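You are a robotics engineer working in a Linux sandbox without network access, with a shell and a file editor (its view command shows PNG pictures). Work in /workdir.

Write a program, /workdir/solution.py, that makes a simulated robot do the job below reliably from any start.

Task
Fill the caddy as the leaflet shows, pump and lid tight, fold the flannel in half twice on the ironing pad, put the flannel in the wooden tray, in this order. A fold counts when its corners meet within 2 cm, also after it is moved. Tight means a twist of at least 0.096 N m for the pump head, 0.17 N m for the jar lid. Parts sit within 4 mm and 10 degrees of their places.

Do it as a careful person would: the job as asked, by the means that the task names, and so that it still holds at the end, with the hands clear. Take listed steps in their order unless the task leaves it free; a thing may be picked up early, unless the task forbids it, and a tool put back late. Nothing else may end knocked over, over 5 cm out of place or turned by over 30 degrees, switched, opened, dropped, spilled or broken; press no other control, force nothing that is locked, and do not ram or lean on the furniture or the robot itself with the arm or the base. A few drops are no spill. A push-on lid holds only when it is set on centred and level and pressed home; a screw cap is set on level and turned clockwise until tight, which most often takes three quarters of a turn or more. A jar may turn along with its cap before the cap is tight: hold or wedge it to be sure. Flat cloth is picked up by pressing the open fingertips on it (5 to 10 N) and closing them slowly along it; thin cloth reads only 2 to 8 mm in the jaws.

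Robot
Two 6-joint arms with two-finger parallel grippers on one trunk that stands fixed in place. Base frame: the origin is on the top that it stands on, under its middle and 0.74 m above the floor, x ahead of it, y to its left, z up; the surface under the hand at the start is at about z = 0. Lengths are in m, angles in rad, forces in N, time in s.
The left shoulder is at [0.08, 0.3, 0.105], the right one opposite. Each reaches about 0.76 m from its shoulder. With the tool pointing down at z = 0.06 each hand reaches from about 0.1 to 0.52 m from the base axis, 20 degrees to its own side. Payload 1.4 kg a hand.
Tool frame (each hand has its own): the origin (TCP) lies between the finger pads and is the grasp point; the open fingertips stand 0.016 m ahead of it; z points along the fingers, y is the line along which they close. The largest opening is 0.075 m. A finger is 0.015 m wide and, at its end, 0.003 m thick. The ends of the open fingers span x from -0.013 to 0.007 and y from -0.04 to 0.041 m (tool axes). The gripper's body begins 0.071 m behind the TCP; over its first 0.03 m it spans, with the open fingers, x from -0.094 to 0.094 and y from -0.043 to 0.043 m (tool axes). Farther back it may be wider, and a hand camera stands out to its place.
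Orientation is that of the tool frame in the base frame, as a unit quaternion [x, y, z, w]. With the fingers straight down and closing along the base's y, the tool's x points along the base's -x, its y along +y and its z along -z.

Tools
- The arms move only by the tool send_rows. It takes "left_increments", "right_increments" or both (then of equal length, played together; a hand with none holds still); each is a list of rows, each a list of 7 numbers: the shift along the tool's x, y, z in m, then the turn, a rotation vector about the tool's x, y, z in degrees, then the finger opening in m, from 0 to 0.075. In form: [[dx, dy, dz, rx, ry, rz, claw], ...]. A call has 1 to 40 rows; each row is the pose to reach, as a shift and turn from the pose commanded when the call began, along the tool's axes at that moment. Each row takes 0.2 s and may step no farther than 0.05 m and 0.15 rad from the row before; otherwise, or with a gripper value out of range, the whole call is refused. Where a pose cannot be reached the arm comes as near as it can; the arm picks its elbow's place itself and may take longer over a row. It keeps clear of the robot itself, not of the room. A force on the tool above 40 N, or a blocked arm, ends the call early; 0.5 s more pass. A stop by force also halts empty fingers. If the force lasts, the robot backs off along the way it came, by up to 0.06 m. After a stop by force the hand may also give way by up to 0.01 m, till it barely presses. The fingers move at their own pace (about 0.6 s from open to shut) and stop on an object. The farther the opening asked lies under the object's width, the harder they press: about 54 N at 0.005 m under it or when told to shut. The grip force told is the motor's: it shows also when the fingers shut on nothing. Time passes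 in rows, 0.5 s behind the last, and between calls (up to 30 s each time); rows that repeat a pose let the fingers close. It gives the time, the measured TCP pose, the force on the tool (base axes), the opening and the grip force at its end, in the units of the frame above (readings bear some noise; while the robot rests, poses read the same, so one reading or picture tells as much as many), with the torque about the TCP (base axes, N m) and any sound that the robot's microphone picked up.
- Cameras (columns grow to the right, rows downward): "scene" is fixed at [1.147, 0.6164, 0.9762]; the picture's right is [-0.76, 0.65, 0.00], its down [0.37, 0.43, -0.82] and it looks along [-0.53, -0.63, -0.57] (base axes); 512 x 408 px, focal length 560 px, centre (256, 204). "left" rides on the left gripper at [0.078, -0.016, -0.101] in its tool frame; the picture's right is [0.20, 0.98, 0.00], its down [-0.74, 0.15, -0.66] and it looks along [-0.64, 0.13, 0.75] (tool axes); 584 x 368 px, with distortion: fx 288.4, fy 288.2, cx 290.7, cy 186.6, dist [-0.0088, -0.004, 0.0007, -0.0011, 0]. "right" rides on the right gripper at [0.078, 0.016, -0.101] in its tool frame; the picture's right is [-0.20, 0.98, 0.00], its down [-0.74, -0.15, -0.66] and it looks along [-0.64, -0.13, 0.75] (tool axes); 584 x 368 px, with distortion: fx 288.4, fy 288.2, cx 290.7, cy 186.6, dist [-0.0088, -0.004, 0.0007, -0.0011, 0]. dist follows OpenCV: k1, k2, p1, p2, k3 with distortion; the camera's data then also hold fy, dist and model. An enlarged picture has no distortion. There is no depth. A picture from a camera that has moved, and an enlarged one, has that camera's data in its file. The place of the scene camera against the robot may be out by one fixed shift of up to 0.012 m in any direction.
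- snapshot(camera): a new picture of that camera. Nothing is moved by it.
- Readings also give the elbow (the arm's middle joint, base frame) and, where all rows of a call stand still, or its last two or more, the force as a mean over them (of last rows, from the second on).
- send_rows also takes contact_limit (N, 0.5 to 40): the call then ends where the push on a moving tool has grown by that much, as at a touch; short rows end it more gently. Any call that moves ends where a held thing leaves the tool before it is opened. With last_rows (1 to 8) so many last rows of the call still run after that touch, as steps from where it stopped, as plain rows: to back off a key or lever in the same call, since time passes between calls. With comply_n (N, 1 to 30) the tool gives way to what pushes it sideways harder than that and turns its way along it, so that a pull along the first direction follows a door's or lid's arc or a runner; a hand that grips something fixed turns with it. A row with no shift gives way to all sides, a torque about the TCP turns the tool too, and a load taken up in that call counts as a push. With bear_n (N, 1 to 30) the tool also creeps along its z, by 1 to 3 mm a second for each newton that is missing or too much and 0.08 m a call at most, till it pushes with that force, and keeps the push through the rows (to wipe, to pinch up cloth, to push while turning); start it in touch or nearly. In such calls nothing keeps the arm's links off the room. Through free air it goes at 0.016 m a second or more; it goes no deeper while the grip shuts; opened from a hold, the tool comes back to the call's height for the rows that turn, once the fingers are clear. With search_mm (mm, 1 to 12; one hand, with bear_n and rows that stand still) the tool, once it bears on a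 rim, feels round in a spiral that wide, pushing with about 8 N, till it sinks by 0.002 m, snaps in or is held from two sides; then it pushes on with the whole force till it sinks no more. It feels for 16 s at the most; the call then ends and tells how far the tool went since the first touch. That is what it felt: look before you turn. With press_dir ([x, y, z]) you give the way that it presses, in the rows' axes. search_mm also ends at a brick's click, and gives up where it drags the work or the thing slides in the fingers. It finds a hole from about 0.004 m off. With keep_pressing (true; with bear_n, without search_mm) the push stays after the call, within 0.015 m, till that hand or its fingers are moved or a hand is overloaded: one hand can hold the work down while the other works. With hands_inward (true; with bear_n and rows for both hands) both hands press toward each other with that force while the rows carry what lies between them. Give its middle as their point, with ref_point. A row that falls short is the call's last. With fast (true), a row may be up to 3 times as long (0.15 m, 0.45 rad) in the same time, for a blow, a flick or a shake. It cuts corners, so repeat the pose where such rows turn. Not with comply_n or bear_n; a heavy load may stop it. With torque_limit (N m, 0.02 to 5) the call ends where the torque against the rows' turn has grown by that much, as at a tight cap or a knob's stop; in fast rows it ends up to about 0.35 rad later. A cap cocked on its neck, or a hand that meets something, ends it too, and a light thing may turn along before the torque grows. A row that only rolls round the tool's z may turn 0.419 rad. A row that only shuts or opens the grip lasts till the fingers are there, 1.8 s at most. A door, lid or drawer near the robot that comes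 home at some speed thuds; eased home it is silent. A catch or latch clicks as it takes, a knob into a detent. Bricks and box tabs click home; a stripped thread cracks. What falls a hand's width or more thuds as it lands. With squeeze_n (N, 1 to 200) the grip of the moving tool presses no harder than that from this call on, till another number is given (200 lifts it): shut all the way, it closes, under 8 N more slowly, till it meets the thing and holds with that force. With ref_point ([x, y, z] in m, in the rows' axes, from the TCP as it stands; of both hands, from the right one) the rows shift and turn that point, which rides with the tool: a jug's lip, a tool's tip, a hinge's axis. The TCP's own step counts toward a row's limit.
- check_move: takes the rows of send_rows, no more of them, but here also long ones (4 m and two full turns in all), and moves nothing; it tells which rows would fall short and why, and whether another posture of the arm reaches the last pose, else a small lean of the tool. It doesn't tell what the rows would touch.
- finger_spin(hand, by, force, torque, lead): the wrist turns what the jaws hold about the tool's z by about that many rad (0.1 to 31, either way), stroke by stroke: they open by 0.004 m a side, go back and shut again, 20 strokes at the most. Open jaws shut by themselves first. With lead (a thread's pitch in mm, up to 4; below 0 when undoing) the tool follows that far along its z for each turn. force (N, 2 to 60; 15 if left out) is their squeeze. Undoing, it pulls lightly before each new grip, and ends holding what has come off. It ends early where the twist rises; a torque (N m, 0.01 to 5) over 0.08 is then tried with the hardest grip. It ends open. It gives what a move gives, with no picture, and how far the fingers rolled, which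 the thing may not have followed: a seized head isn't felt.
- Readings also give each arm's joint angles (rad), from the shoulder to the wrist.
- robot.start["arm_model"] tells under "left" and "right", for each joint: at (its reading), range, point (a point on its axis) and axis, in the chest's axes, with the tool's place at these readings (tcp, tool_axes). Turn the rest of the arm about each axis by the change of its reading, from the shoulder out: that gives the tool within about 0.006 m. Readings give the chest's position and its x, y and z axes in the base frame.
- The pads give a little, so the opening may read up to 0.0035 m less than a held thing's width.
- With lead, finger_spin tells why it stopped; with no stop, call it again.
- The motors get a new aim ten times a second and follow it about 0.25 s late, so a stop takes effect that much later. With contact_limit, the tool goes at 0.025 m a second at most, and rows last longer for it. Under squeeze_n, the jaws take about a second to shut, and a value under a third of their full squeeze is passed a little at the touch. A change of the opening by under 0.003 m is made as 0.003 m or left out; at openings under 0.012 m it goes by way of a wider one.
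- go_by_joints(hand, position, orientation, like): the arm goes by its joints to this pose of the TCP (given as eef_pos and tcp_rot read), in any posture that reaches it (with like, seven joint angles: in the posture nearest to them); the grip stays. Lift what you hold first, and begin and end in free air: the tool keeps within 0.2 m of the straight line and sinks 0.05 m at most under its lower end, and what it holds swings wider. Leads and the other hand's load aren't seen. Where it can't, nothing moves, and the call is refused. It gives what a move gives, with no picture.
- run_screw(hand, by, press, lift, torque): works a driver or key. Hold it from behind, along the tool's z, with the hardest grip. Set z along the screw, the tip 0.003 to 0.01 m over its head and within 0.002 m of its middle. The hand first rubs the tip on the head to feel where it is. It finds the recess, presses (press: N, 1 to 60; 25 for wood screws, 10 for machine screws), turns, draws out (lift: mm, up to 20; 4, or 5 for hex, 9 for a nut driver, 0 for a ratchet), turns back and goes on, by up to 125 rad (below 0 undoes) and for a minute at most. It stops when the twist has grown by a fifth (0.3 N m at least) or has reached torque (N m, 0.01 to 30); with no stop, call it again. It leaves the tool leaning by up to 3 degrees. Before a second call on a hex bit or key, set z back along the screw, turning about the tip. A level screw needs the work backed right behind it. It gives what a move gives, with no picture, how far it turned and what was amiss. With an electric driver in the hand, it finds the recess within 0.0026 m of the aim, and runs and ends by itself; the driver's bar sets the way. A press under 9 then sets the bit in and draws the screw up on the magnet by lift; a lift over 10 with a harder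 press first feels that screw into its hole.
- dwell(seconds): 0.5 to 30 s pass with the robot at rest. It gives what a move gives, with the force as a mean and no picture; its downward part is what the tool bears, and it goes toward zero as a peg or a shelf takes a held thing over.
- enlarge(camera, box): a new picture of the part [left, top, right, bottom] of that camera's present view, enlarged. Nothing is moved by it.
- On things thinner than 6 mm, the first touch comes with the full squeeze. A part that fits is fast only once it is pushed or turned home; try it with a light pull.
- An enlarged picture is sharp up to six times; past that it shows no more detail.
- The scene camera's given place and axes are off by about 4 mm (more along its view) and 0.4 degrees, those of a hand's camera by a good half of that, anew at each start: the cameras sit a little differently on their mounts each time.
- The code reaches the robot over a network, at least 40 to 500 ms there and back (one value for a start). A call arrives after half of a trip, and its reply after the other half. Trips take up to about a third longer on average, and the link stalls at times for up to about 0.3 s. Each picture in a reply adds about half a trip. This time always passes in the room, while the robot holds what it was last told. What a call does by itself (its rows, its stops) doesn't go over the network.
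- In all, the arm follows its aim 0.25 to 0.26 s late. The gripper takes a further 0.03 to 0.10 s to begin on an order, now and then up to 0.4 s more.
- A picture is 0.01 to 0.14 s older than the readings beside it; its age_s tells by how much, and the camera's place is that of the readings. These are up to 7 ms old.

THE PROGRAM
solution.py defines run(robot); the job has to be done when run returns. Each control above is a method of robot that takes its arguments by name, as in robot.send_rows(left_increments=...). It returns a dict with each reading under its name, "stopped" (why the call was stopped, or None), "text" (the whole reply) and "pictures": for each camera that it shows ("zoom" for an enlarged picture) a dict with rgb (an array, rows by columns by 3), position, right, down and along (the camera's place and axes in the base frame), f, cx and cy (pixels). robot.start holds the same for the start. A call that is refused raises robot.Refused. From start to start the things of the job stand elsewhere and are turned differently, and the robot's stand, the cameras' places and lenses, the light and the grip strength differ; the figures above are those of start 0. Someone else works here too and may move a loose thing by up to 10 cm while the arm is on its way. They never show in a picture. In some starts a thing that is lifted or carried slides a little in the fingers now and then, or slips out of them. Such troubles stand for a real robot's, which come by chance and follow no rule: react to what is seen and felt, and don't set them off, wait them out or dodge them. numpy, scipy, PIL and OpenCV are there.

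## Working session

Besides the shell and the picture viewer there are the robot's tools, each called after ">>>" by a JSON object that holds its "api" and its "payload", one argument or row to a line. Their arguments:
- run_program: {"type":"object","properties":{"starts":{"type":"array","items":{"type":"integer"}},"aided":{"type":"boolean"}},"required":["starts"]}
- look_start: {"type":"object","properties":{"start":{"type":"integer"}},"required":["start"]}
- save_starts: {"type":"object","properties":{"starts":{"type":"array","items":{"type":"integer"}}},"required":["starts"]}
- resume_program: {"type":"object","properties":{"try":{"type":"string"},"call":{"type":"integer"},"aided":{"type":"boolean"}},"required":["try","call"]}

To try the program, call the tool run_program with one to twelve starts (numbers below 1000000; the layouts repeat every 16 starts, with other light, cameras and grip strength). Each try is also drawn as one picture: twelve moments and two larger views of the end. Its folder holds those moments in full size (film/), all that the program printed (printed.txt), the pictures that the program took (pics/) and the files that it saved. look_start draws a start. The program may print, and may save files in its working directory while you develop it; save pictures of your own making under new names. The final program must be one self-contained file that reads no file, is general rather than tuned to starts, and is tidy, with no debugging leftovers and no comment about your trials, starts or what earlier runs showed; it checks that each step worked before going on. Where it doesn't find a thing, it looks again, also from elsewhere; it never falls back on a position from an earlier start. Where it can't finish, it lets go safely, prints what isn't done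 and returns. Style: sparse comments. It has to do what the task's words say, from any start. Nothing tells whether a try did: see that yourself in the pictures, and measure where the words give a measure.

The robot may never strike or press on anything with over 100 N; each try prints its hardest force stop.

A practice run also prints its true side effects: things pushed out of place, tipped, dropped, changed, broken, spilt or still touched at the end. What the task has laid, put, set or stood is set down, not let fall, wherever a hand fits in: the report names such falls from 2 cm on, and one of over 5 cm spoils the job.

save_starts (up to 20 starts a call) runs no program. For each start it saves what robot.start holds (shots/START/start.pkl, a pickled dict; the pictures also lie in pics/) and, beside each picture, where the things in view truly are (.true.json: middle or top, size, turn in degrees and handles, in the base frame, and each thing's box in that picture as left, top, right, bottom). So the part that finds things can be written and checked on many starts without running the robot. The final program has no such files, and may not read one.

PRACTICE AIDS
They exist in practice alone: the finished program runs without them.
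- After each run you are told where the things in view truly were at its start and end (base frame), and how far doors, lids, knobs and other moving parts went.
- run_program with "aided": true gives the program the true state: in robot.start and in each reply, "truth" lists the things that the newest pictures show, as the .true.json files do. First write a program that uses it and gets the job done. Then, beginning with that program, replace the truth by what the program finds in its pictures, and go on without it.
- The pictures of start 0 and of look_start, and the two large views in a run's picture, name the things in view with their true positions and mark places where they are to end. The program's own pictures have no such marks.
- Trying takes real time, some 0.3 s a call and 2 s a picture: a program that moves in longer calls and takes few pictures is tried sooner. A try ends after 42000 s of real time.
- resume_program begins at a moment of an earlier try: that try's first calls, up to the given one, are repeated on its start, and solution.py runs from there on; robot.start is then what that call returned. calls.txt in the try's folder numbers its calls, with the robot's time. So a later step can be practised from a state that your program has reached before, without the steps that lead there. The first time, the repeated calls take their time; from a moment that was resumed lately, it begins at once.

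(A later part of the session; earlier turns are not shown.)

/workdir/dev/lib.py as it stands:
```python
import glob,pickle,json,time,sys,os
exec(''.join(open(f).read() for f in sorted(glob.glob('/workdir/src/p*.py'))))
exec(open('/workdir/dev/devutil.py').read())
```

```bash
cd /workdir; cat src/p7_job.py
```

```text
# ---------------------------------------------------------------- the caddy

PITCHES = np.arange(0, 61, 7.5) * DEG
APPROACH = 45 * MM
GOOD_GAP = 8 * MM
Grip = namedtuple('Grip', 'merit tool way pitch side width')
# A cap sinks on its thread over that angle; the push keeps its vessel from turning along before the twist is reached.
Cap = namedtuple('Cap', 'angle sink push twist')
CAPS = {'pump': Cap(720 * DEG, 7 * MM, 22, 0.096), 'lid': Cap(540 * DEG, 5.5 * MM, 36, 0.17)}


def grip_on(height, yaw, pitch):
    """The tool, in a part's frame, with the fingertips at a height over its foot."""
    return shift(np.multiply.outer(height + 5 * np.cos(pitch) + 6 * np.sin(pitch), MM * Z)) @ aimed(yaw, pitch) @ shift(-TIP)


def lift_of(name):
    return (57 if name == 'pump' else 15) * MM


class Caddy:
    """Takes the parts to their places with one hand."""

    def __init__(self, world, eyes, arm):
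        self.world, self.eyes, self.arm = world, eyes, arm

    def views(self, focus=None):
        close = self.eyes.bench() if focus is None else self.eyes.around(focus, 0.06)
        return [self.eyes.hand(self.arm), close]

    def look(self, focus=None, touched=None):
        return self.eyes.look(self.views(focus), touched)

    def vantages(self):
        middle = place_of(self.world['caddy']) * [1, 1, 0]
        for x, y, z, yaw in ((0.08, 0.33, 0.18, -55), (0.06, 0.1, 0.19, -30), (0.15, 0.18, 0.19, -70), (0.05, 0, 0.18, -15)):
            poses = shift(middle + (x, y, z)) @ aimed(yaw * DEG, PITCHES)
            able = self.arm.clearance(poses, OPEN) > MARGIN
            if able.any():
                yield poses[able.argmax()]

    def survey(self):
        world, eyes, arm = self.world, self.eyes, self.arm
        eyes.find_caddy()
        for each in world.arms.values():
            eyes.find_fingers(each, View(each.reply['pictures'][each.name], each.lens))
        views = [eyes.bench(), View(arm.reply['pictures'][arm.name], arm.lens)]
        world.fit(views, world.align(views[1]))
        eyes.find_furniture(eyes.whole)
        eyes.find_parts(views[:1])
        world.fit(views + [eyes.whole])
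        self.find_missing()

    def find_missing(self):
        world, eyes, arm = self.world, self.eyes, self.arm
        for pose in self.vantages():
            arm.go(pose)
            views = [eyes.bench(), eyes.hand(arm)]
            eyes.look(views)
            eyes.forget_doubtful(views)
            whole = eyes.scene()
            eyes.find_furniture(whole, views[1])
            eyes.find_parts(views)
            eyes.find_parts(views[:1])
            eyes.look(views + [whole])
            if all(name in world.things for name in LOOSE):
                return
        raise Trouble('not found: ' + ', '.join(name for name in LOOSE if name not in world.things))

    def best_grip(self, name, poses, pitch, side, spare, lift):
        """Over a part's poses and the turns that make no difference, the grip that has most room."""
        part, period = PARTS[name], SHAPES[name].period % (2 * np.pi)
        yaws = np.arange(0, 2 * np.pi - 0.01, period or 7.5 * DEG) + (1 - side) * np.pi / 2
        tools = (poses.reshape(-1, 1, 4, 4) @ grip_on(part.grip, yaws, pitch)).reshape(-1, 4, 4)
        if name == 'pump' and self.world.parent[name] == 'block':
            tools = tools[nozzle_gap(inv(poses) @ tools) > 3 * MM]
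        return self.best_of(name, tools, pitch, side, min(part.widths[side] * MM + 2 * spare, OPEN), lift)

    def best_of(self, name, tools, pitch, side, width, lift):
        allow = {name: 1, PARTS[name].base: 4 * MM}
        room = self.arm.joints(raised(tools[:, None], np.array([0, lift])))[1].min(1)
        able = np.flatnonzero(room > 0.05)
        if not len(able):
            return Grip(-1, None, None, pitch, side, width)
        near = self.arm.clearance(raised(tools[able], 4 * MM), width, allow)
        order = np.argsort(-np.minimum(near, GOOD_GAP) - 0.1 * near - 6 * MM * np.minimum(room[able], 0.4))[:6]
        near, tools, room = near[order], tools[able[order]], room[able[order]]
        ways = unit(Z - np.array([0, 0.7, 9])[:, None] * tools[:, None, :3, 2])
        steps = shift(ways[:, :, None] * APPROACH * np.array([[0.4], [0.7], [1]])) @ tools[:, None, None]
        gaps = np.minimum(self.arm.clearance(steps, width, allow).min(-1), near[:, None])
        room = np.minimum(room, 0.4)[:, None] + 4 * np.minimum(self.arm.joints(steps)[1].min(-1) - 0.08, 0)
        merit = np.minimum(gaps, GOOD_GAP) + 0.1 * gaps + (6 * room - 3 * pitch - [0, 0.2, 0.4]) * MM
        i, j = np.unravel_index(merit.argmax(), merit.shape)
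        return Grip(merit[i, j], tools[i], ways[i, j], pitch, side, width)

    def taking(self, name, poses, pitch, side):
        return self.best_grip(name, poses, pitch, side, 6 * MM, lift_of(name))

    def leaving(self, name, poses, pitch, side):
        return self.best_grip(name, poses, pitch, side, 3.5 * MM, (PARTS[name].depth + 22) * MM)

    def seat(self, name):
        T = self.world[PARTS[name].base] @ seat_of(name)
        return upright(T)

    def plan(self, name):
        """The grip to take a part with, and the spot to set it down on first if no grip gets it home."""
        kinds = [(pitch, side) for side in range(len(PARTS[name].widths)) for pitch in PITCHES]
        takes = [self.taking(name, upright(self.world[name]), *kind) for kind in kinds]
        leaves = [self.leaving(name, self.seat(name), *kind) for kind in kinds]
        take, leave = max(zip(takes, leaves), key=lambda pair: sum(np.sort([grip.merit for grip in pair]) * (1, 0.2)))
        direct = min(take.merit, leave.merit)
        if direct < 4 * MM:
            for skew in (0, 10 * DEG, 18 * DEG):
                if skew and SHAPES[name].period == np.pi:
                    turned = upright(self.world[name]) @ turn(Z, np.array([-skew, skew]))
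                    takes += [self.best_grip(name, turned, *kind, 9 * MM, 15 * MM) for kind in kinds]
                first = max(takes, key=lambda grip: grip.merit)
                if first.merit > 6 * MM:
                    break
            merit, spot = self.spot(name, first, [grip for grip in leaves if grip.merit > max(direct + MM, 0)])
            if min(merit, first.merit) > max(direct + MM, 0):
                return first, spot
        if direct < 0:
            raise Trouble('there is no room to handle the ' + name)
        return take, None

    def spot(self, name, first, seconds):
        """A free spot among the parts where one grip can be changed for another."""
        spots = shift(RANDOM.uniform((0.08, -0.17, 0), (0.26, 0.17, 0), (2500, 3))) @ upright(self.world['caddy'])
        spots = spots @ turn(Z, RANDOM.uniform(0, np.pi, len(spots)))
        footprint = SHAPES[name].skin[::4] * [1, 1, 0] + 15 * MM * Z
        spots = spots[self.world.distance(carry(spots, footprint), {name: 1}).min(1) > 9 * MM]
        best = -1, None
        for second in seconds:
            yaws = np.pi * np.arange(2) + (1 - second.side) * np.pi / 2
            tools = raised(spots[:, None] @ grip_on(PARTS[name].grip, yaws, second.pitch), APPROACH)
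            for T in spots[self.arm.joints(tools)[1].max(1) > 0.05][:30]:
                merit = second.merit + 3 * MM
                for grip in (second, first):
                    merit = min(merit, self.taking(name, T, grip.pitch, grip.side).merit) if merit > best[0] else merit
                best = (merit, T) if merit > best[0] else best
        return best

    def grasp(self, name, grip):
        """Closes the fingers on the part, unless it turns out to stand elsewhere."""
        world, arm, part = self.world, self.arm, PARTS[name]
        hold = inv(upright(world[name])) @ grip.tool

        def tools(*away):
            return shift(np.outer(away, grip.way) * MM) @ upright(world[name]) @ hold

        def high():
            return (arm.tip - tips(tools(0)[0])) @ grip.way

        arm.claw = grip.width
        arm.go(shift(APPROACH * grip.way) @ grip.tool)
        if self.look():
            return False
        stroke = arm.stroke(tools(13)[0], grip.way)
        tried = not self.look(world[name])
        if tried:
            for away in (1, 0, 0, 0):
                stroke(tools(away)[0])
                if abs(high()) < 2 * MM:
                    break
            if abs(high()) < 3 * MM:
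                arm.jaws(0, part.squeeze)
        if not part.widths[grip.side] * MM - 5 * MM < arm.width < grip.width - 7 * MM:
            arm.jaws(grip.width)
            self.withdraw(name)
            if name not in self.look() and tried and name in LOOSE and not world.parent[name]:
                world.forget(name)
                self.find_missing()
            return False
        held = inv(arm.pose) @ world[name]
        skew = wrap(np.arctan2(held[1, 1], held[1, 0]), np.pi / 2) * (SHAPES[name].period == np.pi)
        held = held @ turn(Z, 0.7 * skew)
        held[1, 3] -= carry(held, part.grip * MM * Z[None])[0, 1]
        world.set(name, held, spread(1, (1, 1, 1 + abs(skew) / DEG / 2)), arm.name)
        arm.held = name
        return True

    def holding(self, T):
        """The tool poses that put the held part at T."""
        return T @ inv(self.world.value[self.arm.held])

    def bring(self, part, target):
        """Carries the held part to its target and lowers it until it rests there."""
        arm = self.arm

        def over(height):
            return self.holding(raised(target(), height * MM))

        for _ in range(3):
            arm.go(over(part.depth + 19))
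            if not self.look():
                break
        if part.depth > part.rim:
            stroke = arm.stroke(over(part.depth + 9))
            self.look(target())
            stroke(over(part.depth + 6))
            arm.drive(arm.joints(paced(straight(arm.pose, over(part.rim + 14)), 8 * MM))[0] + arm.lag, True)
        for _ in range(4):
            if arm.clearance(over(part.rim + 4), arm.width, {part.base: 1}) < -4 * MM:
                break
            stroke = arm.stroke(over(part.rim + 9))
            self.look(target())
            stroke(over(part.rim + 4))
            if self.lower(part, target):
                return
            arm.glide(raised(arm.pose, 8 * MM), 4 * MM, 0)
        raise Trouble('the %s does not go into its place' % arm.held)

    def lower(self, part, target):
        """Presses the held part down; where it stays on the rim, rolls it round there until it drops in."""
        world, arm, hold = self.world, self.arm, self.world.value[self.arm.held]

        def height():
            return (inv(target()) @ world[arm.held])[2, 3] / MM

        def pivoted():
            return tilt_of(inv(hold) @ world.value[arm.held]) > 7 * DEG

        def press(T, forces, lag=0):
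            path = raised(T, np.linspace(0, min(target()[2, 3] - T[2, 3], 0), len(forces)))
            arm.bear(self.holding(path), place_of(target()), down(forces), lag)

        press(raised(target(), (part.rim + 2) * MM), (0, 0.5, 1, 2, 3, 3), arm.lag)
        for lean in (7, 9, 5, None):
            if not part.rim or height() < part.rim - min(0.55 * part.rim, 3.5 if lean else 2):
                press(upright(world[arm.held]), (3, 4, 4, 4, 2, 0))
                self.look(target(), 'caddy')
                most = max(2.8, 0 if lean else part.rim - 2) if part.base else 8
                if height() < most and tilt_of(world[arm.held]) < 5 * DEG:
                    return True
            if not (part.rim and lean) or pivoted():
                return False
            self.stir(part, target, lean * DEG)
            self.look(target(), 'caddy')
            if pivoted():
                return False

    def tipped(self, part, target, ways, leans):
        """The tool poses that tip the held part toward these ways on the rim, as far as there is room."""
        arm, T = self.arm, raised(target(), part.rim * MM)
        shares = np.linspace(0, 1, 5)[:, None, None]

        def poses(turns):
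            return self.holding(shift(place_of(T)) @ small(np.concatenate([0 * turns, turns], -1)) @ turn(Z, yaw_of(T)))

        turns = np.cross(Z, ways) * leans[:, None]
        gaps = arm.clearance(raised(poses(shares * turns), 4 * MM), arm.width, {part.base: 1})
        share = (np.cumprod(gaps > min(gaps[0, 0] - MM, 2 * MM), 0).sum(0) - 1) / 4
        share = (share + 0.25 * abs(np.subtract.outer(np.arange(len(share)), np.arange(len(share))))).min(1)
        return poses(share[:, None] * turns)

    def stir(self, part, target, lean):
        """Rolls the held part round on the rim, pushing it so that its low side catches in the opening or on the neck."""
        ways = turn(Z, RANDOM.uniform(0, 7) + 0.4 * np.arange(34))[:, :3, 0]
        size = np.interp(np.arange(34), (-1, 3, 20, 31), (0, 1, 1, 0))
        push = -2.2 if self.arm.held in ('pump', 'lid', 'shade') else 2.2
        forces = push * np.sqrt(size)[:, None] * ways + down([4.5] * 32 + [3, 1])
        self.arm.bear(raised(self.tipped(part, target, ways, lean * size), -2 * MM), place_of(target()) + part.rim * MM * Z, forces)

    def release(self, grip, T, base):
        """Lets go of the part, which now stands at T, and draws the hand back."""
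        name, self.arm.held = self.arm.held, None
        self.arm.jaws(grip.width)
        self.world.put(name, T, spread((1, 1, 0.5), (0.5, 0.5, 2)) if base else spread((2, 2, 0.03), (0.02, 0.02, 3)), base)
        self.withdraw(name)

    def withdraw(self, name):
        T = self.arm.pose
        way = self.best_of(name, T[None], 0, 0, self.arm.width, 0).way
        move({self.arm: [shift(APPROACH * (-T[:3, 2] if way is None else way)) @ T]}, 10 * MM)

    def twist(self, angle, push):
        """Turns the held cap clockwise while bearing down on it; tells the twist that it took, or None if stopped."""
        world, arm = self.world, self.arm
        cap = world[arm.held]
        axis = shift(place_of(self.seat(arm.held)) * [1, 1, 0] + cap[2, 3] * Z) @ turn(Z, yaw_of(cap))
        ramp = np.linspace(0, 1, 4 + int(push / 4))[1:]
        path = paced(self.holding(axis @ turn(Z, np.linspace(0, -angle, 200))), angle=0.085)
        start = self.holding(cap @ small(np.outer(ramp, between(cap, axis))))
        point = place_of(axis) + (PARTS[arm.held].grip + 8) * MM * Z
        if not arm.bear(np.vstack([start, path]), point, down(push * np.r_[ramp, np.ones(len(path))])):
            return None
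        twist = arm.reply[arm.name + '_torque'][2]
        self.ease_off(point, push * (1 - ramp))
        return twist

    def ease_off(self, point, pushes):
        """Takes the push off; its first steps show whether an overload has not ended it already."""
        arm, pose = self.arm, self.arm.pose
        if pushes[0] > 15:
            arm.bear(np.array([pose] * 2), point, down(pushes[:2]))
            pushes = pushes[2:]
            if arm.reply[arm.name + '_wrist_force'][2] < 0.35 * pushes[0]:
                arm.command, pushes = arm.reading, np.zeros(2)
        arm.bear(np.array([pose] * len(pushes)), point, down(pushes))

    def screw(self, name, angle, grip):
        """Turns the held cap stroke by stroke till it is tight."""
        cap = CAPS[name]
        turned, best, push = 0, 0, cap.push
        for _ in range(24):
            if grip:
                firm = turned + angle > 0.9 * cap.angle and angle > 50 * DEG
                twist = self.twist(angle, push if firm else 8)
                if twist is None:
                    push *= 0.9
                else:
                    turned += angle
                    best = max(best, twist) if firm and turned > cap.angle else best
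                self.leave_cap(name, grip, turned / cap.angle)
                if turned > 1.1 * cap.angle + 60 * DEG and best > cap.twist + 0.04:
                    return
            angle, grip = self.take_cap(name)
        raise Trouble('the %s does not get tight' % name)

    def point_nozzle(self):
        """Turns the bottle by its tight pump till the nozzle points ahead, if three strokes can do it."""
        def askew():
            return (yaw_of(inv(self.world['caddy']) @ self.world['pump']) + 8 * DEG) % (2 * np.pi) - 8 * DEG

        for strokes in (3, 2, 1):
            if 8 * DEG < askew() < strokes * 150 * DEG:
                angle, grip = self.take_cap('pump')
                if grip:
                    self.twist(min(angle, askew()), 8)
                    self.leave_cap('pump', grip, 1)

    def take_cap(self, name):
        """Takes hold of a seated cap; gives the angle that it can be turned by, and the grip, or None."""
        angle, grip = self.sweep(name, PITCHES[1:7])
        if angle < 20 * DEG:
            angle, grip = self.sweep(name, PITCHES[1:], give=2.5 * MM)
        with suppress(Trouble):
            if grip and self.grasp(name, grip):
                return angle, grip
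        self.look(self.world[name])
        return 0, None

    def leave_cap(self, name, grip, share):
        """Lets go of a cap that is screwed on by that share of its thread."""
        T = raised(self.seat(name), -CAPS[name].sink * min(share, 1))
        self.release(grip, shift(place_of(T)) @ turn(Z, yaw_of(self.world[name])), PARTS[name].base)
        if name == 'pump' and share >= 1:
            move({self.arm: [raised(self.arm.pose, 30 * MM)]})
        self.look(touched='caddy')
        if name == 'pump' and share >= 1:
            self.eyes.find_nozzle(self.views(self.world[name]))

    def sweep(self, name, pitches, gripped=False, give=0):
        """The grip on a seated cap from which the hand can turn it farthest, and how far."""
        T, yaws = shift(place_of(self.seat(name))), np.arange(-180, 180, 5) * DEG
        width, best = (70 if name == 'pump' else 62) * MM, (0, None)
        for pitch in pitches:
            tools = T @ grip_on(PARTS[name].grip, yaws, pitch)
            gap = self.arm.clearance(tools, width, {name: 1, PARTS[name].base: 4 * MM})
            clear = (gap > 5 * MM - give) & (self.arm.joints(raised(tools, 4 * MM))[1] > 0.06)
            free = nozzle_gap(inv(self.world[name]) @ tools) > 3 * MM - give if name == 'pump' and not gripped else clear
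            lift = (PARTS[name].depth + 22) * MM if gripped else 0
            for i in sorted(np.flatnonzero(clear & free), key=lambda i: -np.argmin(clear[i::-1])):
                angle = 5 * DEG * (np.argmin(clear[i::-1]) - 1)
                grip = self.best_of(name, tools[i:i + 1], pitch, 0, width, lift) if angle > best[0] else None
                if grip and grip.merit > 4 * MM - give:
                    best = angle, grip
        return best

    def facing(self, name, place, grip):
        """The target for the held part, turned about its axis to suit the grip."""
        spin = yaw_of(inv(place()) @ grip.tool @ self.world.value[name])
        spin -= wrap(spin, np.pi) * (SHAPES[name].period == np.pi)
        return lambda: place() @ turn(Z, spin)

    def set_down(self, name, take, spot):
        """Puts the held part on a free spot of the table, or the pump back into its block."""
        leave = self.leaving(name, spot, take.pitch, take.side)
        leave = take if leave.tool is None else leave
        target = self.facing(name, lambda: spot, leave)
        self.bring(PARTS[name]._replace(base=None, depth=50 * (name == 'pump'), rim=0), target)
        self.release(leave, target(), 'block' if name == 'pump' else None)

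    def put_in(self, name, take):
        """Puts the held part in its place; tells whether it is seen to sit there."""
        part = PARTS[name]
        angle, leave = self.sweep(name, [take.pitch], True) if name in CAPS else (0, None)
        leave = leave or self.leaving(name, self.seat(name), take.pitch, take.side)
        target = self.facing(name, lambda: self.seat(name), leave)
        try:
            self.bring(part, target)
        except Trouble:
            if name == 'pump' and norm(place_of(inv(target()) @ self.world[name])) < 40 * MM:
                self.release(leave, self.world[name], part.base)
            raise
        if name in CAPS:
            self.screw(name, angle, leave)
            if name == 'pump':
                self.point_nozzle()
        else:
            self.release(leave, target(), part.base)
            self.look(target(), name)
        off = inv(target()) @ self.world[name]
        if name not in CAPS and max(norm(place_of(off)), off[2, 3] + 0.03 * tilt_of(off)) > 3.3 * MM:
            return False
        level = shift(place_of(off) * [1, 1, name in CAPS]) @ turn(Z, yaw_of(off))
        self.world.put(name, target() @ level, spread((0.7, 0.7, 0.15), (0.2, 0.2, 2)), part.base)
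        return True

    def find_lost(self, name):
        """Looks for a part that has left the hand, in its place if it was near that, else on the table."""
        world, arm = self.world, self.arm
        arm.held, seat = None, self.seat(name)
        near = norm(place_of(world[name]) - place_of(seat)) < 30 * MM
        world.put(name, shift(place_of(seat)) @ turn(Z, yaw_of(world[name])), spread(2, 3), PARTS[name].base)
        arm.jaws(min(PARTS[name].widths[0] * MM + 8 * MM, OPEN))
        move({arm: [raised(arm.pose, 0.05)]})
        arm.jaws(OPEN)
        views = self.views(seat)
        self.eyes.look(views)
        if not near or self.eyes.agreement(views, [name])[0] < 0.55:
            world.forget(name)
            self.find_missing()

    def give_up(self):
        """Lowers a part that is still in the hand till it stands on something, and lets it go."""
        arm, name = self.arm, self.arm.held
        if name:
            arm.held, T = None, self.world[name]
            heights = np.linspace(0, -T[2, 3], 4 + int(T[2, 3] / (8 * MM)))
            arm.drive(arm.joints(raised(arm.pose, heights))[0], True)
            self.world.put(name, self.world[name], spread(3, 5))
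            arm.jaws(min(arm.width + 8 * MM, OPEN))
            self.withdraw(name)

    def install(self, name):
        """Takes a part to its place, by way of a free spot where the grip has to be changed."""
        world, arm, reason = self.world, self.arm, 'the %s does not stay in its place' % name
        origin = upright(world[name])
        for _ in range(8):
            try:
                take, spot = self.plan(name)
                if not self.grasp(name, take):
                    continue
                if name == 'pump' or world[name][2, 3] < 3 * MM:
                    origin = shift(place_of(world[name]) * [1, 1, name == 'pump']) @ turn(Z, yaw_of(world[name]))
                arm.glide(raised(arm.pose, lift_of(name)), 15 * MM)
                if spot is not None:
                    self.set_down(name, take, spot)
                    self.look(spot)
                elif self.put_in(name, take):
                    return
            except Trouble as error:
                reason = str(error)
                if isinstance(error, Slip):
                    self.find_lost(name)
                elif name in CAPS and world.parent[name] == PARTS[name].base:
                    break
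                elif arm.held:
                    self.set_down(name, take, origin)
                self.look()
        raise Trouble(reason)


def nozzle_gap(tools):
    """How far fingers that hold the pump's collar, at these poses in its frame, keep off its nozzle."""
    P = carry(inv(tools), np.linspace(12, 28, 5)[:, None] * MM * X + 35.5 * MM * Z) / MM
    P[..., 1] = abs(P[..., 1]) - 15.3
    return np.min([convex(piece)(P) for piece in FINGER], axis=(0, 2)) * MM - 3 * MM
```

```bash
cd /workdir; cat src/p8_cloth.py; cat dev/devutil.py
```

```text
# ---------------------------------------------------------------- the flannel
# u runs away from the robot and v to its left, both along the cloth's sides.

SIDE = 0.282
SPAN = 0.207
PAD = 0.1645


def heading(direction):
    return np.arctan2(direction[1], direction[0])


def at_height(p, z):
    return p * [1, 1, 0] + z * MM * Z


def arc(A, B):
    """Poses that carry a hem over from A to B without dragging the cloth below."""
    shares = np.linspace(0, 1, 7)[1:, None]
    shares = 0.6 * shares + 0.2 * (1 - np.cos(np.pi * shares))
    rise = 0.035 * (np.sin(np.pi * shares) + 1 - abs(2 * shares - 1))
    return posed(A @ small(shares * between(A, B)), tips(A) + shares * (tips(B) - tips(A)) + rise * Z)


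class Outline:
    """The flannel's outline in a view, where no arm is in front of it."""

    def __init__(self, view):
        fine = cv2.resize(view.purple, None, fx=2, fy=2, interpolation=cv2.INTER_CUBIC)
        if not view.cloth.any():
            raise Trouble('the flannel is not in sight')
        level = max(0.3 * np.median(view.purple[view.cloth]), 0.05)
        patches = cv2.findContours((fine > level).astype(np.uint8), cv2.RETR_EXTERNAL, cv2.CHAIN_APPROX_NONE)[0]
        least = max([1000] + [0.15 * cv2.contourArea(patch) for patch in patches])
        patches = [(patch[:, 0] - 0.5) / 2 for patch in patches if cv2.contourArea(patch) > least]
        if not patches:
            raise Trouble('the flannel is not in sight')
        uv = np.array([np.vstack([np.roll(patch, k, 0) for patch in patches]) for k in (0, 6, -6)])
        self.eye, self.open = place_of(view.T), ~view.look_up(view.covered, uv[0])
        self.rays = np.dstack([(uv - view.centre) / view.f, np.ones(uv.shape[:2])]) @ view.T[:3, :3].T

    def points(self, z):
        return self.eye + self.rays * (z * MM - self.eye[2]) / self.rays[..., 2:]

    def extent(self, u, low, high):
        """The least rectangle round it: its middle, its axis nearest to u, and its sizes along and across that."""
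        P = np.array([self.points(z)[0, self.open | (self.open.mean() < 0.3)] for z in (low, high)])
        angle = cv2.minAreaRect(P[0, :, :2].astype(np.float32) / MM)[2] * DEG
        axes = turn(Z, heading(u) + wrap(angle - heading(u), np.pi / 2))[:3, :3]
        first, last = (P @ axes).min(1).max(0), (P @ axes).max(1).min(0)
        return at_height(axes @ (first + last) / 2, 0), axes[:, 0], (last - first)[:2]

    def beyond(self, point, outward, low, high, reach=0.035):
        """How far outward of the point the side beside it lies; a side that faces the camera shows its low edge."""
        P = self.points(low if (self.eye - point) @ outward > 0 else high) - point
        beside = (abs(P[0] @ np.cross(Z, outward)) < 15 * MM) & (abs(P[0] @ outward) < reach)
        beside &= self.open & (abs(unit(P[1] - P[2]) @ outward) < 0.5)
        return np.median(P[0, beside] @ outward) if beside.sum() > 10 else 0

    def corner(self, guess, inward, insets, high, reach=0.035):
        """A corner near the guess, from where its two sides lie at these distances from it."""
        for _ in range(2):
            for a, b, inset in zip(inward, inward[::-1], insets):
                guess = guess - a * self.beyond(guess + inset * MM * b, -a, 23.5, high, reach)
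        return at_height(guess, 0)


class Flannel:
    """Folds the flannel toward the robot with both hands, then from right to left, and takes it to the tray."""

    def __init__(self, world, eyes, right, left):
        self.world, self.eyes, self.right, self.left = world, eyes, right, left
        self.u = X

    @property
    def axes(self):
        return self.u, np.cross(Z, self.u)

    def look(self, arm):
        self.eyes.look([self.eyes.hand(arm), self.eyes.around(self.world['pad'], 0.19)])

    def outline(self, *names):
        corners = [carry(self.world[name], 1.15 * SHAPES[name].points) for name in names]
        view = self.eyes.zoom(np.vstack(corners + [points + 0.04 * Z for points in corners]))
        self.world.aim(view)
        return Outline(view)

    def close_up(self, spot):
        """The outline as the left hand's camera sees it from over a spot."""
        arm, T = self.left, aimed(heading(self.u), 0)
        arm.go(arm.within_reach((shift(at_height(spot, 185) - place_of(T @ arm.mount)) @ T)[None])[0])
        view = self.eyes.hand(arm)
        self.eyes.look([view, self.eyes.around(self.world['pad'], 0.19)])
        return Outline(view)

    def drift(self, name, least=4 * MM):
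        """How the pad or the tray has been moved since the last look, or None."""
        before = self.world[name]
        self.eyes.look([self.eyes.around(before, 0.21)])
        after = self.world[name]
        if norm(place_of(after) - place_of(before)) > least:
            return shift(place_of(after)) @ turn(Z, wrap(yaw_of(after) - yaw_of(before), np.pi / 2)) @ shift(-place_of(before))

    def level(self, arm, p, yaw, room=0.25):
        """Fingertips level at p and closing across the bearing yaw, as upright as the joints allow."""
        poses = posed(aimed(heading(self.u) + yaw * DEG, np.arange(0, 46, 2) * DEG), p)
        rooms = [arm.joints(poses @ shift(side * Y))[1] for side in (-0.03, 0, 0.03)]
        return poses[np.minimum(np.min(rooms, 0), room).argmax()]

    def hover(self, arm, T, width):
        """Looks from over a pose, which tells how the arm errs there."""
        arm.claw, arm.gripping = width, False
        arm.go(arm.within_reach(raised(T, 0.04)[None])[0])
        self.look(arm)

    def pinch(self, arm, T, width, inner, force, least):
        """Presses the open fingertips on the cloth and shuts them; the finger on the inner side keeps its place."""
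        def press(rows):
            return arm.send(rows, bear_n=force, press_dir=(-arm.command[2, :3]).tolist(), squeeze_n=40)

        for force in (force, force + 1, force + 3):
            arm.glide(raised(T, 7 * MM), 8 * MM)
            arm.settle(raised(T, 6 * MM), END, 0.7 * MM, 2)
            press([[0] * 6 + [width]] * 8)
            arm.claw, arm.gripping = 0, True
            for _ in range(5):
                way = inner @ arm.command[:3, :3] / 2
                claws = np.r_[np.arange(arm.width - 8 * MM, 13 * MM, -8 * MM), 0, 0, 0]
                shifts = np.outer(arm.width + 8 * MM - np.maximum(claws - 8 * MM, 6 * MM), way)
                if press(np.c_[shifts, 0 * shifts, claws].tolist()):
                    break
            if arm.width > least * MM:
                return
            arm.jaws(width)
            arm.glide(raised(arm.pose, 0.025))
            arm.command = arm.reading
        raise Trouble('the %s hand gets no hold of the flannel' % arm.name)

    @staticmethod
    def carry(ways, step=12 * MM, settle=0):
        arrived = move(ways, step)
        for _ in range(settle):
            if arrived and max(norm(tips(way[-1]) - arm.tip) for arm, way in ways.items()) > 1.5 * MM:
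                arrived = move({arm: [posed(arm.pose, tips(way[-1]))] for arm, way in ways.items()}, trust=0.9)
        if not arrived or min(arm.width for arm in ways) < MM:
            raise Trouble('the flannel was not carried through: %s' % (next(iter(ways)).halted or 'it slipped'))

    def lift(self, arms, height):
        self.carry({arm: [raised(arm.pose, height)] for arm in arms})
        for arm in arms:
            arm.command = arm.reading

    def lay(self, goals):
        """Carries what the hands hold over to these poses, and after the pad should that be moved meanwhile."""
        self.carry({arm: arc(arm.pose, goal) for arm, goal in goals.items()}, 15 * MM, 2)
        drift = self.drift('pad')
        if drift is not None:
            self.u = drift[:3, :3] @ self.u
            self.carry({arm: [raised(goal, 0.02), raised(drift @ goal, 0.02), drift @ goal] for arm, goal in goals.items()}, settle=2)

    @staticmethod
    def let_go(arms, width, back):
        for arm in arms:
            arm.claw, arm.gripping = width, False
        play({arm: np.array([arm.solve(arm.command)] * 3) for arm in arms})
        for arm in arms:
            move({arm: [raised(arm.pose @ shift(-away * Z), up) for away, up in ((0.03, 0.003), (back, 0.04))]})

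    def give_up(self):
        """Lowers whatever cloth the hands hold, and lets it go."""
        arms = [arm for arm in (self.right, self.left) if arm.gripping]
        if arms:
            move({arm: [posed(arm.pose, at_height(arm.tip, min(arm.tip[2] / MM + 8, 50)))] for arm in arms}, trust=1)
            self.let_go(arms, 0.05, 0.04)

    def park(self, arm):
        spot, yaw = ((0.19, 0, 0), 0) if arm is self.left else ((0.14, -0.04, 0), -40)
        rest = posed(aimed(yaw * DEG, 0), at_height(arm.foot + spot, 125))
        if norm(arm.tip - tips(rest)) > 0.03:
            arm.go(arm.within_reach(rest[None])[0])

    def stand_clear(self):
        self.park(self.left)
        self.park(self.right)

    def far_grips(self):
        """The right hand takes the far side next to its corner, the left hand takes its corner on the diagonal."""
        corners = carry(self.world['flannel'], CORNERS * MM) + 25 * MM * Z
        self.u = unit(np.cross(corners[2] - corners[3], Z))
        u, v = self.axes
        return (leaned(self.level(self.right, corners[0] + 43 * MM * v - 16 * MM * u, -90, 0.05), -u, 3),
                leaned(self.level(self.left, corners[1] - 21.5 * MM * unit(u + v), -45), -unit(u + v), 3)), corners

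    def near_grips(self, middle, held):
        """Where the hands lay the far corners on the near ones; they lean so that the corners flop outward."""
        u, v = self.axes
        spots = [middle + (length + short * MM) * u + aside * MM * v for length, short, aside in zip(held, (2, -1), (-92, 113))]
        tools = [posed(aimed(heading(u) - yaw * DEG, 0), at_height(p, 42)) for p, yaw in zip(spots, (90, 135))]
        return [leaned(T, T[:3, 1], 40) for T in tools]

    def pull(self, near):
        """The drag that brings the near side into reach, and the left side over the pad's edge, where a finger gets under it."""
        u, v = self.axes
        room = (place_of(self.world['pad']) - near) @ v + PAD - SIDE / 2
        return 0.07 * u + np.clip(room + 0.029, 0, 0.056) * v

    def first_fold(self):
        arms = right, left = self.right, self.left
        widths = 57 * MM, 67 * MM
        if 'flannel' not in self.world.things:
            about = shift(place_of(self.world['pad']))
            if not self.eyes.find('flannel', [self.eyes.around(about, 0.21)], about, 0.1, 0.5, 0.3):
                raise Trouble('the flannel does not lie flat')
        for i, arm in enumerate(arms):
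            near = self.far_grips()[1][2:].mean(0)
            pull = self.pull(near)
            self.hover(arm, self.near_grips(near + pull, (0.043, 0.035))[i], 0.05)
            self.hover(arm, self.far_grips()[0][i], widths[i])
        grips, (u, v) = self.far_grips()[0], self.axes
        self.world.forget('flannel')
        self.pinch(left, grips[1], widths[1], -unit(u + v), 6, 1.5)
        self.pinch(right, grips[0], widths[0], -u, 6, 1.5)
        if self.drift('pad', 8 * MM) is not None:
            raise Trouble('the pad was moved')
        self.lift(arms, 12 * MM)
        slack = SPAN - (left.tip - right.tip) @ v
        taut = {arm: shift(4 * MM * Z + side * slack / 2 * v) @ arm.pose for arm, side in zip(arms, (-1, 1))}
        self.carry({arm: [T, shift(pull + 8 * MM * Z) @ T] for arm, T in taut.items()}, settle=1)
        outline = self.outline('pad')
        near = [outline.corner(arm.tip - length * MM * u - side * inset * MM * v, (u, side * v), (22, 22), 27.3, 0.015)
                for arm, length, inset, side in zip(arms, (238.5, 247.5), (38, 35), (1, -1))]
        self.u = unit(np.cross(near[1] - near[0], Z))
        goals = self.near_grips(np.mean(near, 0), [SIDE - (arm.tip - p) @ self.u for arm, p in zip(arms, near)])
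        self.carry({arm: [shift(15 * MM * Z - 20 * MM * u) @ arm.pose] for arm in arms})
        self.lay(dict(zip(arms, goals)))
        self.let_go(arms, 0.03, 0.036)

    def second_fold(self, outline, middle, size):
        arm, (u, v) = self.right, self.axes
        ends = [outline.corner(middle - size[0] / 2 * u - side * size[1] / 2 * v, (u, side * v), insets, 32.5)
                for side, insets in ((1, (22, 25)), (-1, (45, 50)))]
        self.u = unit(np.cross(ends[1] - ends[0], Z))
        u, v = self.axes

        def landing(end, held):
            return leaned(posed(aimed(heading(u), 0), at_height(end + 0.046 * u - held * v, 50)), -v, 45)

        self.hover(arm, landing(ends[1] - 0.02 * v, 0.055), 0.05)
        grip = leaned(self.level(arm, at_height(ends[0] + 0.05 * u + 0.022 * v, 31), 0), v, 6)
        self.hover(arm, grip, OPEN)
        self.pinch(arm, grip, OPEN, v, 8, 5)
        if self.drift('pad', 8 * MM) is not None:
            raise Trouble('the pad was moved')
        self.lift([arm], 12 * MM)
        self.carry({arm: [shift(0.01 * Z - 0.02 * v) @ arm.pose]})
        end = ends[1] + ((arm.tip - ends[1]) @ v + 0.232) * v
        end = self.close_up(end - 0.05 * u + 0.045 * v).corner(end, (u, -v), (22, 22), 32) + MM * u + 5 * MM * v
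        self.park(self.left)
        goal = landing(end, SIDE - (end - arm.tip) @ v)
        self.carry({arm: [shift(15 * MM * Z + 20 * MM * v) @ arm.pose]})
        self.lay({arm: goal})
        self.let_go([arm], 0.03, 0.07)

    def axes_of(self, name):
        T = self.world[name]
        self.u = turn(Z, heading(self.u) + wrap(yaw_of(T) - heading(self.u), np.pi / 2))[:3, 0]
        return place_of(T), *self.axes

    def dustpan(self, lip, lean, width=OPEN):
        """The left hand leaning toward the pad, with its lower fingertip at the lip."""
        u, v = self.axes
        T = leaned(aimed(heading(u), 0), -v, lean)
        return posed(T, lip - width / 2 * T[:3, 1])

    def take_stack(self, outline):
        """The left hand slides under the stack's open end where that juts out over the pad, and shuts on all its layers."""
        left = self.left
        pad, u, v = self.axes_of('pad')
        middle, _, size = outline.extent(u, 23.5, 42)
        fold = middle - size[1] / 2 * v
        fold = fold - v * outline.beyond(fold, -v, 30, 36)

        def lip(out, z):
            pad = place_of(self.world['pad'])
            return at_height(middle - 0.03 * u + ((pad - middle) @ v + PAD + out * MM) * v, z)

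        def freest(poses):
            return np.minimum(left.clearance(np.array(poses), OPEN, {'pad': 1}), 3 * MM).argmax()

        leans, outs = np.arange(55, 34, -2), np.arange(26, 9, -2)
        lean = leans[freest([self.dustpan(lip(12, 13), lean) for lean in leans])]
        self.hover(left, self.dustpan(lip(35, 14), lean), OPEN)
        if norm(place_of(self.world['pad']) - pad) > 8 * MM:
            raise Trouble('the pad was moved')
        out = outs[freest([self.dustpan(lip(out, 14), lean) for out in outs])]
        left.glide(self.dustpan(lip(out, 14), lean), 10 * MM)
        left.settle(self.dustpan(lip(out, 12), lean), END, 2 * MM, 1)
        left.glide(self.dustpan(lip(5.5, 11), lean), 8 * MM)
        left.settle(self.dustpan(lip(5.5, 11), lean), END, MM, 2)
        self.push_out(fold, lip(13, 0) - 0.015 * u)
        self.shut(lip, lean)
        if left.width < 7.5 * MM:
            raise Trouble('the left hand gets no hold of the flannel')
        self.park(self.right)

    def push_out(self, fold, mark):
        """Pushes the stack by its fold, if need be, till the left hand's camera sees its open end at the mark."""
        arm, v, push = self.right, self.axes[1], 0

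        def pusher(along, z=28):
            return posed(aimed(heading(-v), -18 * DEG), at_height(fold + along * v, z))

        for _ in range(4):
            view = self.eyes.hand(self.left)
            self.world.aim(view)
            short = -Outline(view).beyond(mark, v, 23, 23, 0.07)
            if short < 5.5 * MM:
                break
            if not push:
                self.hover(arm, pusher(-0.025), OPEN)
                arm.glide(pusher(-0.025), 10 * MM)
                arm.settle(pusher(-0.025), END, MM, 2)
            push += short + 4 * MM * (not push)
            move({arm: [pusher(push)]}, 6 * MM)
        if push:
            move({arm: [pusher(push - 0.03, 30), pusher(push - 0.05, 90)]})

    def shut(self, lip, lean):
        left = self.left
        widths = np.linspace(OPEN, 0.012, 9)
        path = [self.dustpan(lip(out, z), lean, width) for out, z, width in zip(
            np.interp(range(9), (0, 2, 8), (5.5, 5, -8)), np.interp(range(9), (0, 2, 8), (14, 22, 40)), widths)]
        left.claw, left.gripping = 0, True
        left.send(np.c_[np.array(left.rows(left.joints(np.array(path))[0]))[:, :6], widths].tolist(), squeeze_n=40)
        left.jaws(0, 40)

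    def to_tray(self, outline):
        """Lifts the stack by its open end and trails it down into the tray."""
        arm = self.left
        self.take_stack(outline)
        v = self.axes[1]
        self.carry({arm: [shift(0.03 * Z + 0.005 * v) @ arm.pose]})
        arm.command = arm.reading

        def over_tray(along, z, lean):
            middle, u, v = self.axes_of('tray')
            T = leaned(posed(aimed(heading(u), 0), at_height(middle - 0.028 * u + along * MM * v, z)), -v, lean)
            return posed(turn(Z, 6 * DEG) @ T, tips(T) + (along - 45) * MM * np.tan(-6 * DEG) * u)

        self.carry({arm: [posed(arm.pose, at_height(arm.tip + 0.03 * v, 150)), over_tray(-35, 160, 45)]}, 18 * MM)
        self.drift('tray')
        self.carry({arm: [over_tray(*key) for key in ((-35, 160, 45), (-35, 120, 45), (0, 80, 45), (32, 45, 50), (45, 22, 50))]}, 11 * MM)
        self.let_go([arm], 0.04, 0.05)

    def square(self):
        """Pushes the stack by its fold against the tray's wall, which evens the layers at its open end."""
        arm = self.left

        def behind(along, z):
            middle, u, v = self.axes_of('tray')
            T = leaned(posed(aimed(heading(u), 0), at_height(middle - 0.018 * u + along * MM * v, z)), -v, 8)
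            return arm.within_reach(T[None])[0]

        arm.claw = 2 * MM
        for _ in range(3):
            arm.go(behind(-89, 55))
            if 'tray' not in self.eyes.look([self.eyes.hand(arm), self.eyes.around(self.world['tray'], 0.15)]):
                break
        arm.stroke(behind(-89, 36))(behind(-89, 9))
        along = -30 if arm.tip[2] < 16 * MM else -71
        if along > -71:
            move({arm: [behind(along, 9)]}, 6 * MM)
        move({arm: [behind(along - 18, arm.tip[2] / MM + 1), behind(along - 20, 65)]}, 8 * MM)

    def survey(self):
        """Finds what an arm has hidden so far, with the left arm swung out of the way if need be."""
        for bearing in (None, 60, -10, 90):
            if bearing is not None:
                self.left.go(posed(aimed(bearing * DEG, 0), at_height(self.left.foot + 0.22 * turn(Z, bearing * DEG)[:3, 0], 150)))
            if not self.missing():
                return
            self.eyes.find_furniture(self.eyes.scene())
            if not self.missing():
                return
        raise Trouble('not found: ' + ', '.join(self.missing()))

    def missing(self):
        return [name for name in ('flannel', 'pad', 'tray') if name not in self.world.things]

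    def finish(self):
        """Does whichever step the flannel's outline calls for, till it lies folded in the tray."""
        world, reason, squared = self.world, 'the flannel is not in the tray', False
        self.stand_clear()
        self.survey()
        for _ in range(8):
            try:
                self.stand_clear()
                self.eyes.look([self.eyes.hand(self.right), self.eyes.scene()])
                middle = self.outline('pad', 'tray').extent(self.u, 20, 30)[0]
                place = min(('pad', 'tray'), key=lambda name: norm(place_of(world[name]) - middle))
                outline = self.outline(place)
                middle, self.u, size = outline.extent(self.u, *((23.5, 40) if place == 'pad' else (10, 30)))
                if place == 'tray' and squared:
                    if size.max() < 0.2 and norm(place_of(world['tray']) - middle) < 0.05:
                        return
                    reason = 'the flannel does not lie folded in the tray'
                    break
                elif place == 'tray':
                    squared = True
                    self.square()
                elif size.min() > 0.21:
                    self.first_fold()
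                elif size.max() > 0.21:
                    self.second_fold(outline, middle, size)
                else:
                    self.to_tray(outline)
            except Trouble as error:
                reason = str(error)
                self.give_up()
        raise Trouble(reason)


import pickle,time,glob
np.set_printoptions(precision=4,suppress=True,linewidth=200)
NAMES={'dispenser bottle':'bottle','hand cream jar':'jar','tealight holder':'holder','red tealight':'tealight','amber glass shade':'shade','soap dish':'dish','slatted soap rest':'rest','honey soap':'soap','jar lid':'lid','bamboo caddy':'caddy','pump block':'block','ironing pad':'pad','wooden tray':'tray','caddy leaflet':'leaflet'}
def truth_poses(things):
    P={}
    for t in things:
        n=NAMES.get(t['name'])
        if n:
            c=t.get('centre',t.get('top'));P[n]=shift([c[0],c[1],0])@turn(Z,np.radians(t['yaw']-(90 if n in('caddy','leaflet') else 0)))
        if n=='block': P['pump']=shift([c[0],c[1],0.054])@turn(Z,np.radians(t['yaw']-90))
    return P
def draw(w,view,sc=1.5,mask=True):
    im=cv2.resize(view.rgb[:,:,::-1],None,fx=sc,fy=sc,interpolation=cv2.INTER_CUBIC)
    im=(255*(im/255.)**0.8).astype(np.uint8)
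    if mask:
        cs=cv2.findContours(view.mask.astype(np.uint8),cv2.RETR_LIST,cv2.CHAIN_APPROX_NONE)[0]
        cv2.drawContours(im,[((c+0.5)*sc).astype(np.int32) for c in cs],-1,(255,255,0),1)
    if not hasattr(view,'seen'): view.seen=w.in_sight(view)
    for name,shape,index,T,J in w.models(view):
        uv=view.project(carry(T,shape.outline(place_of(inv(T)@view.T),index)))
        m=getattr(view,'match',{}).get(name);m=np.ones(len(uv)) if m is None or len(m)!=len(uv) else m
        for u,k in zip(uv,m): cv2.circle(im,tuple((((u+0.5)*sc-0.5)*8).round().astype(int)),7,(0,255,0) if k>0.5 else (255,0,255),-1,cv2.LINE_AA,3)
    return im
def sheet(ims,cols):
    h=max(i.shape[0] for i in ims);w=max(i.shape[1] for i in ims);rows=-(-len(ims)//cols)
    S=np.zeros((rows*h,cols*w,3),np.uint8)
    for k,i in enumerate(ims): S[k//cols*h:k//cols*h+i.shape[0],k%cols*w:k%cols*w+i.shape[1]]=i
    return S
class Fake:
    def __init__(s,start): s.start=start

def state_of(eyes):
    w=eyes.world
    return dict(world={k:v for k,v in vars(w).items() if k!='arms'},eyes={k:v for k,v in vars(eyes).items() if k not in('robot','world','whole')},
        arms={n:{k:({a:b for a,b in v.items() if a!='pictures'} if k=='reply' else v) for k,v in vars(a).items() if k not in('robot','world','body_skin')} for n,a in w.arms.items()})
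def rebuild(d,robot=None,whole=None):
    w=Map();vars(w).update(d['world'])
    e=Eyes.__new__(Eyes);vars(e).update(d['eyes'],robot=robot,world=w,whole=whole and View(whole,'scene'))
    for n,v in d['arms'].items():
        a=Arm.__new__(Arm);vars(a).update(v,robot=robot,world=w,body_skin=np.vstack([skin(p,14) for p in hand_pieces(1 if n=='right' else -1)]));w.arms[n]=a
    return w,e,w.arms['right'],w.arms['left']
def load_look(folder,k):
    d=pickle.load(open('%s/look%03d.pkl'%(folder,k),'rb'));w,e,R,L=rebuild(d['state'])
    vs=[]
    for c,p in d['views']:
        calls=[int(l.split()[0]) for l in open(folder+'/calls.txt') if l.split()[-1] in('enlarge','snapshot')]
        files=sorted([f for f in glob.glob(folder+'/pics/*.png') if '/000_' not in f],key=lambda f:int(f.split('/')[-1].split('_')[0]))
        fs=[files[calls.index(p['call'])-len(calls)]] if 'call' in p else [folder+'/pics/000_%s.png'%c.split()[0]]
        p['rgb']=cv2.imread(fs[0])[:,:,::-1];vs.append(View(p,c))
    return w,e,R,L,vs,d['truth']
```

>>> {"api": "save_starts", "payload": {
  "starts": [308]
}}

```text
shots/308: start.pkl, pics/000_scene.true.json, pics/000_right.true.json, pics/000_left.true.json
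```

```bash
cd /workdir; ls runs | tail -30; ls runs/052_start311 | head; cat runs/052_start311/printed.txt; nproc; cat dev/mk.sh; cat dev/t6.py | head -40
```

```text
050_start184
050_start185
050_start202
050_start205
050_start209
050_start211
051_start176
051_start178
051_start180
051_start181
051_start182
051_start183
051_start184
051_start185
051_start202
051_start205
051_start209
051_start211
052_start300
052_start301
052_start302
052_start303
052_start304
052_start305
052_start306
052_start307
052_start308
052_start309
052_start310
052_start311
calls.txt
film
film.png
pics
printed.txt
solution.py
Not done: the flannel (the right hand finds no clear way).
Not done: clearing the hands (the right hand finds no clear way).
2
#!/bin/bash
cd /workdir; cat src/p*.py "$@" > solution.py; python -c "import ast;ast.parse(open('solution.py').read())"
exec(open('/workdir/dev/lib.py').read())
def truemap(st):
    s=pickle.load(open(f'shots/{st}/start.pkl','rb'))
    w=Map();E=Eyes(Fake(s),w)
    R=Arm(Fake(s),'right',w);L=Arm(Fake(s),'left',w)
    P=truth_poses(json.load(open(f'shots/{st}/pics/000_scene.true.json'))['things'])
    for n,T in P.items(): w.set(n,T,ON_TABLE)
    w.put('pump',P['pump'],ON_TABLE,'block')
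    return w,E,R,L
show=lambda x:'m%.0f p%.0f y%.0f s%d'%(x.merit*1000,x.pitch/DEG,np.degrees(np.arctan2(-x.tool[0,1],x.tool[1,1])),x.side)
def tele(R,T):
    R.read(R.frames(R.joints(T)[0])[-1])
def route(R,T):
    t0=time.time()
    try: p=R.route(T)
    except Trouble:
        load=carry(R.world.value[R.held],SHAPES[R.held].skin) if R.held else None
        p=[];print('FAIL',R.clearance(np.array([R.pose,T]),R.width,load=load),R.q,R.joints(T))
    tele(R,T);return '%d(%.1fs)'%(len(p),time.time()-t0)
if __name__=='__main__':
  for st in map(int,sys.argv[1:]):
    w,E,R,L=truemap(st);C=Caddy(w,E,R);t0=time.time()
    print('start',st,place_of(w['caddy']),place_of(w['leaflet']) if 'leaflet' in w.things else None,[route(R,T) for T in C.vantages()])
    for n,p in PARTS.items():
        if n not in w.things: print(n,'missing');w.set(n,seat_of(n),ON_TABLE,p.base);continue
        while 1:
            a,spot=C.plan(n);R.claw=R.width=a.width;r1=route(R,shift(APPROACH*a.way)@a.tool)
            tele(R,a.tool);w.put(n,w[n],ON_TABLE,'right');R.held=n;tele(R,raised(a.tool,.058 if n=='pump' else .02))
            S=C.seat(n) if spot is None else spot
            b=C.leaving(n,S,a.pitch,a.side);r2=route(R,raised(b.tool,(p.depth+16)*MM));tele(R,b.tool);w.put(n,w[n],ON_TABLE,p.base if spot is None else None);R.held=None
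            tele(R,shift(APPROACH*b.way)@b.tool)
            print('  %-8s'%n,show(a),'->',show(b),'' if spot is None else place_of(spot),r1,r2)
            if spot is None: break
    print(time.time()-t0)
```

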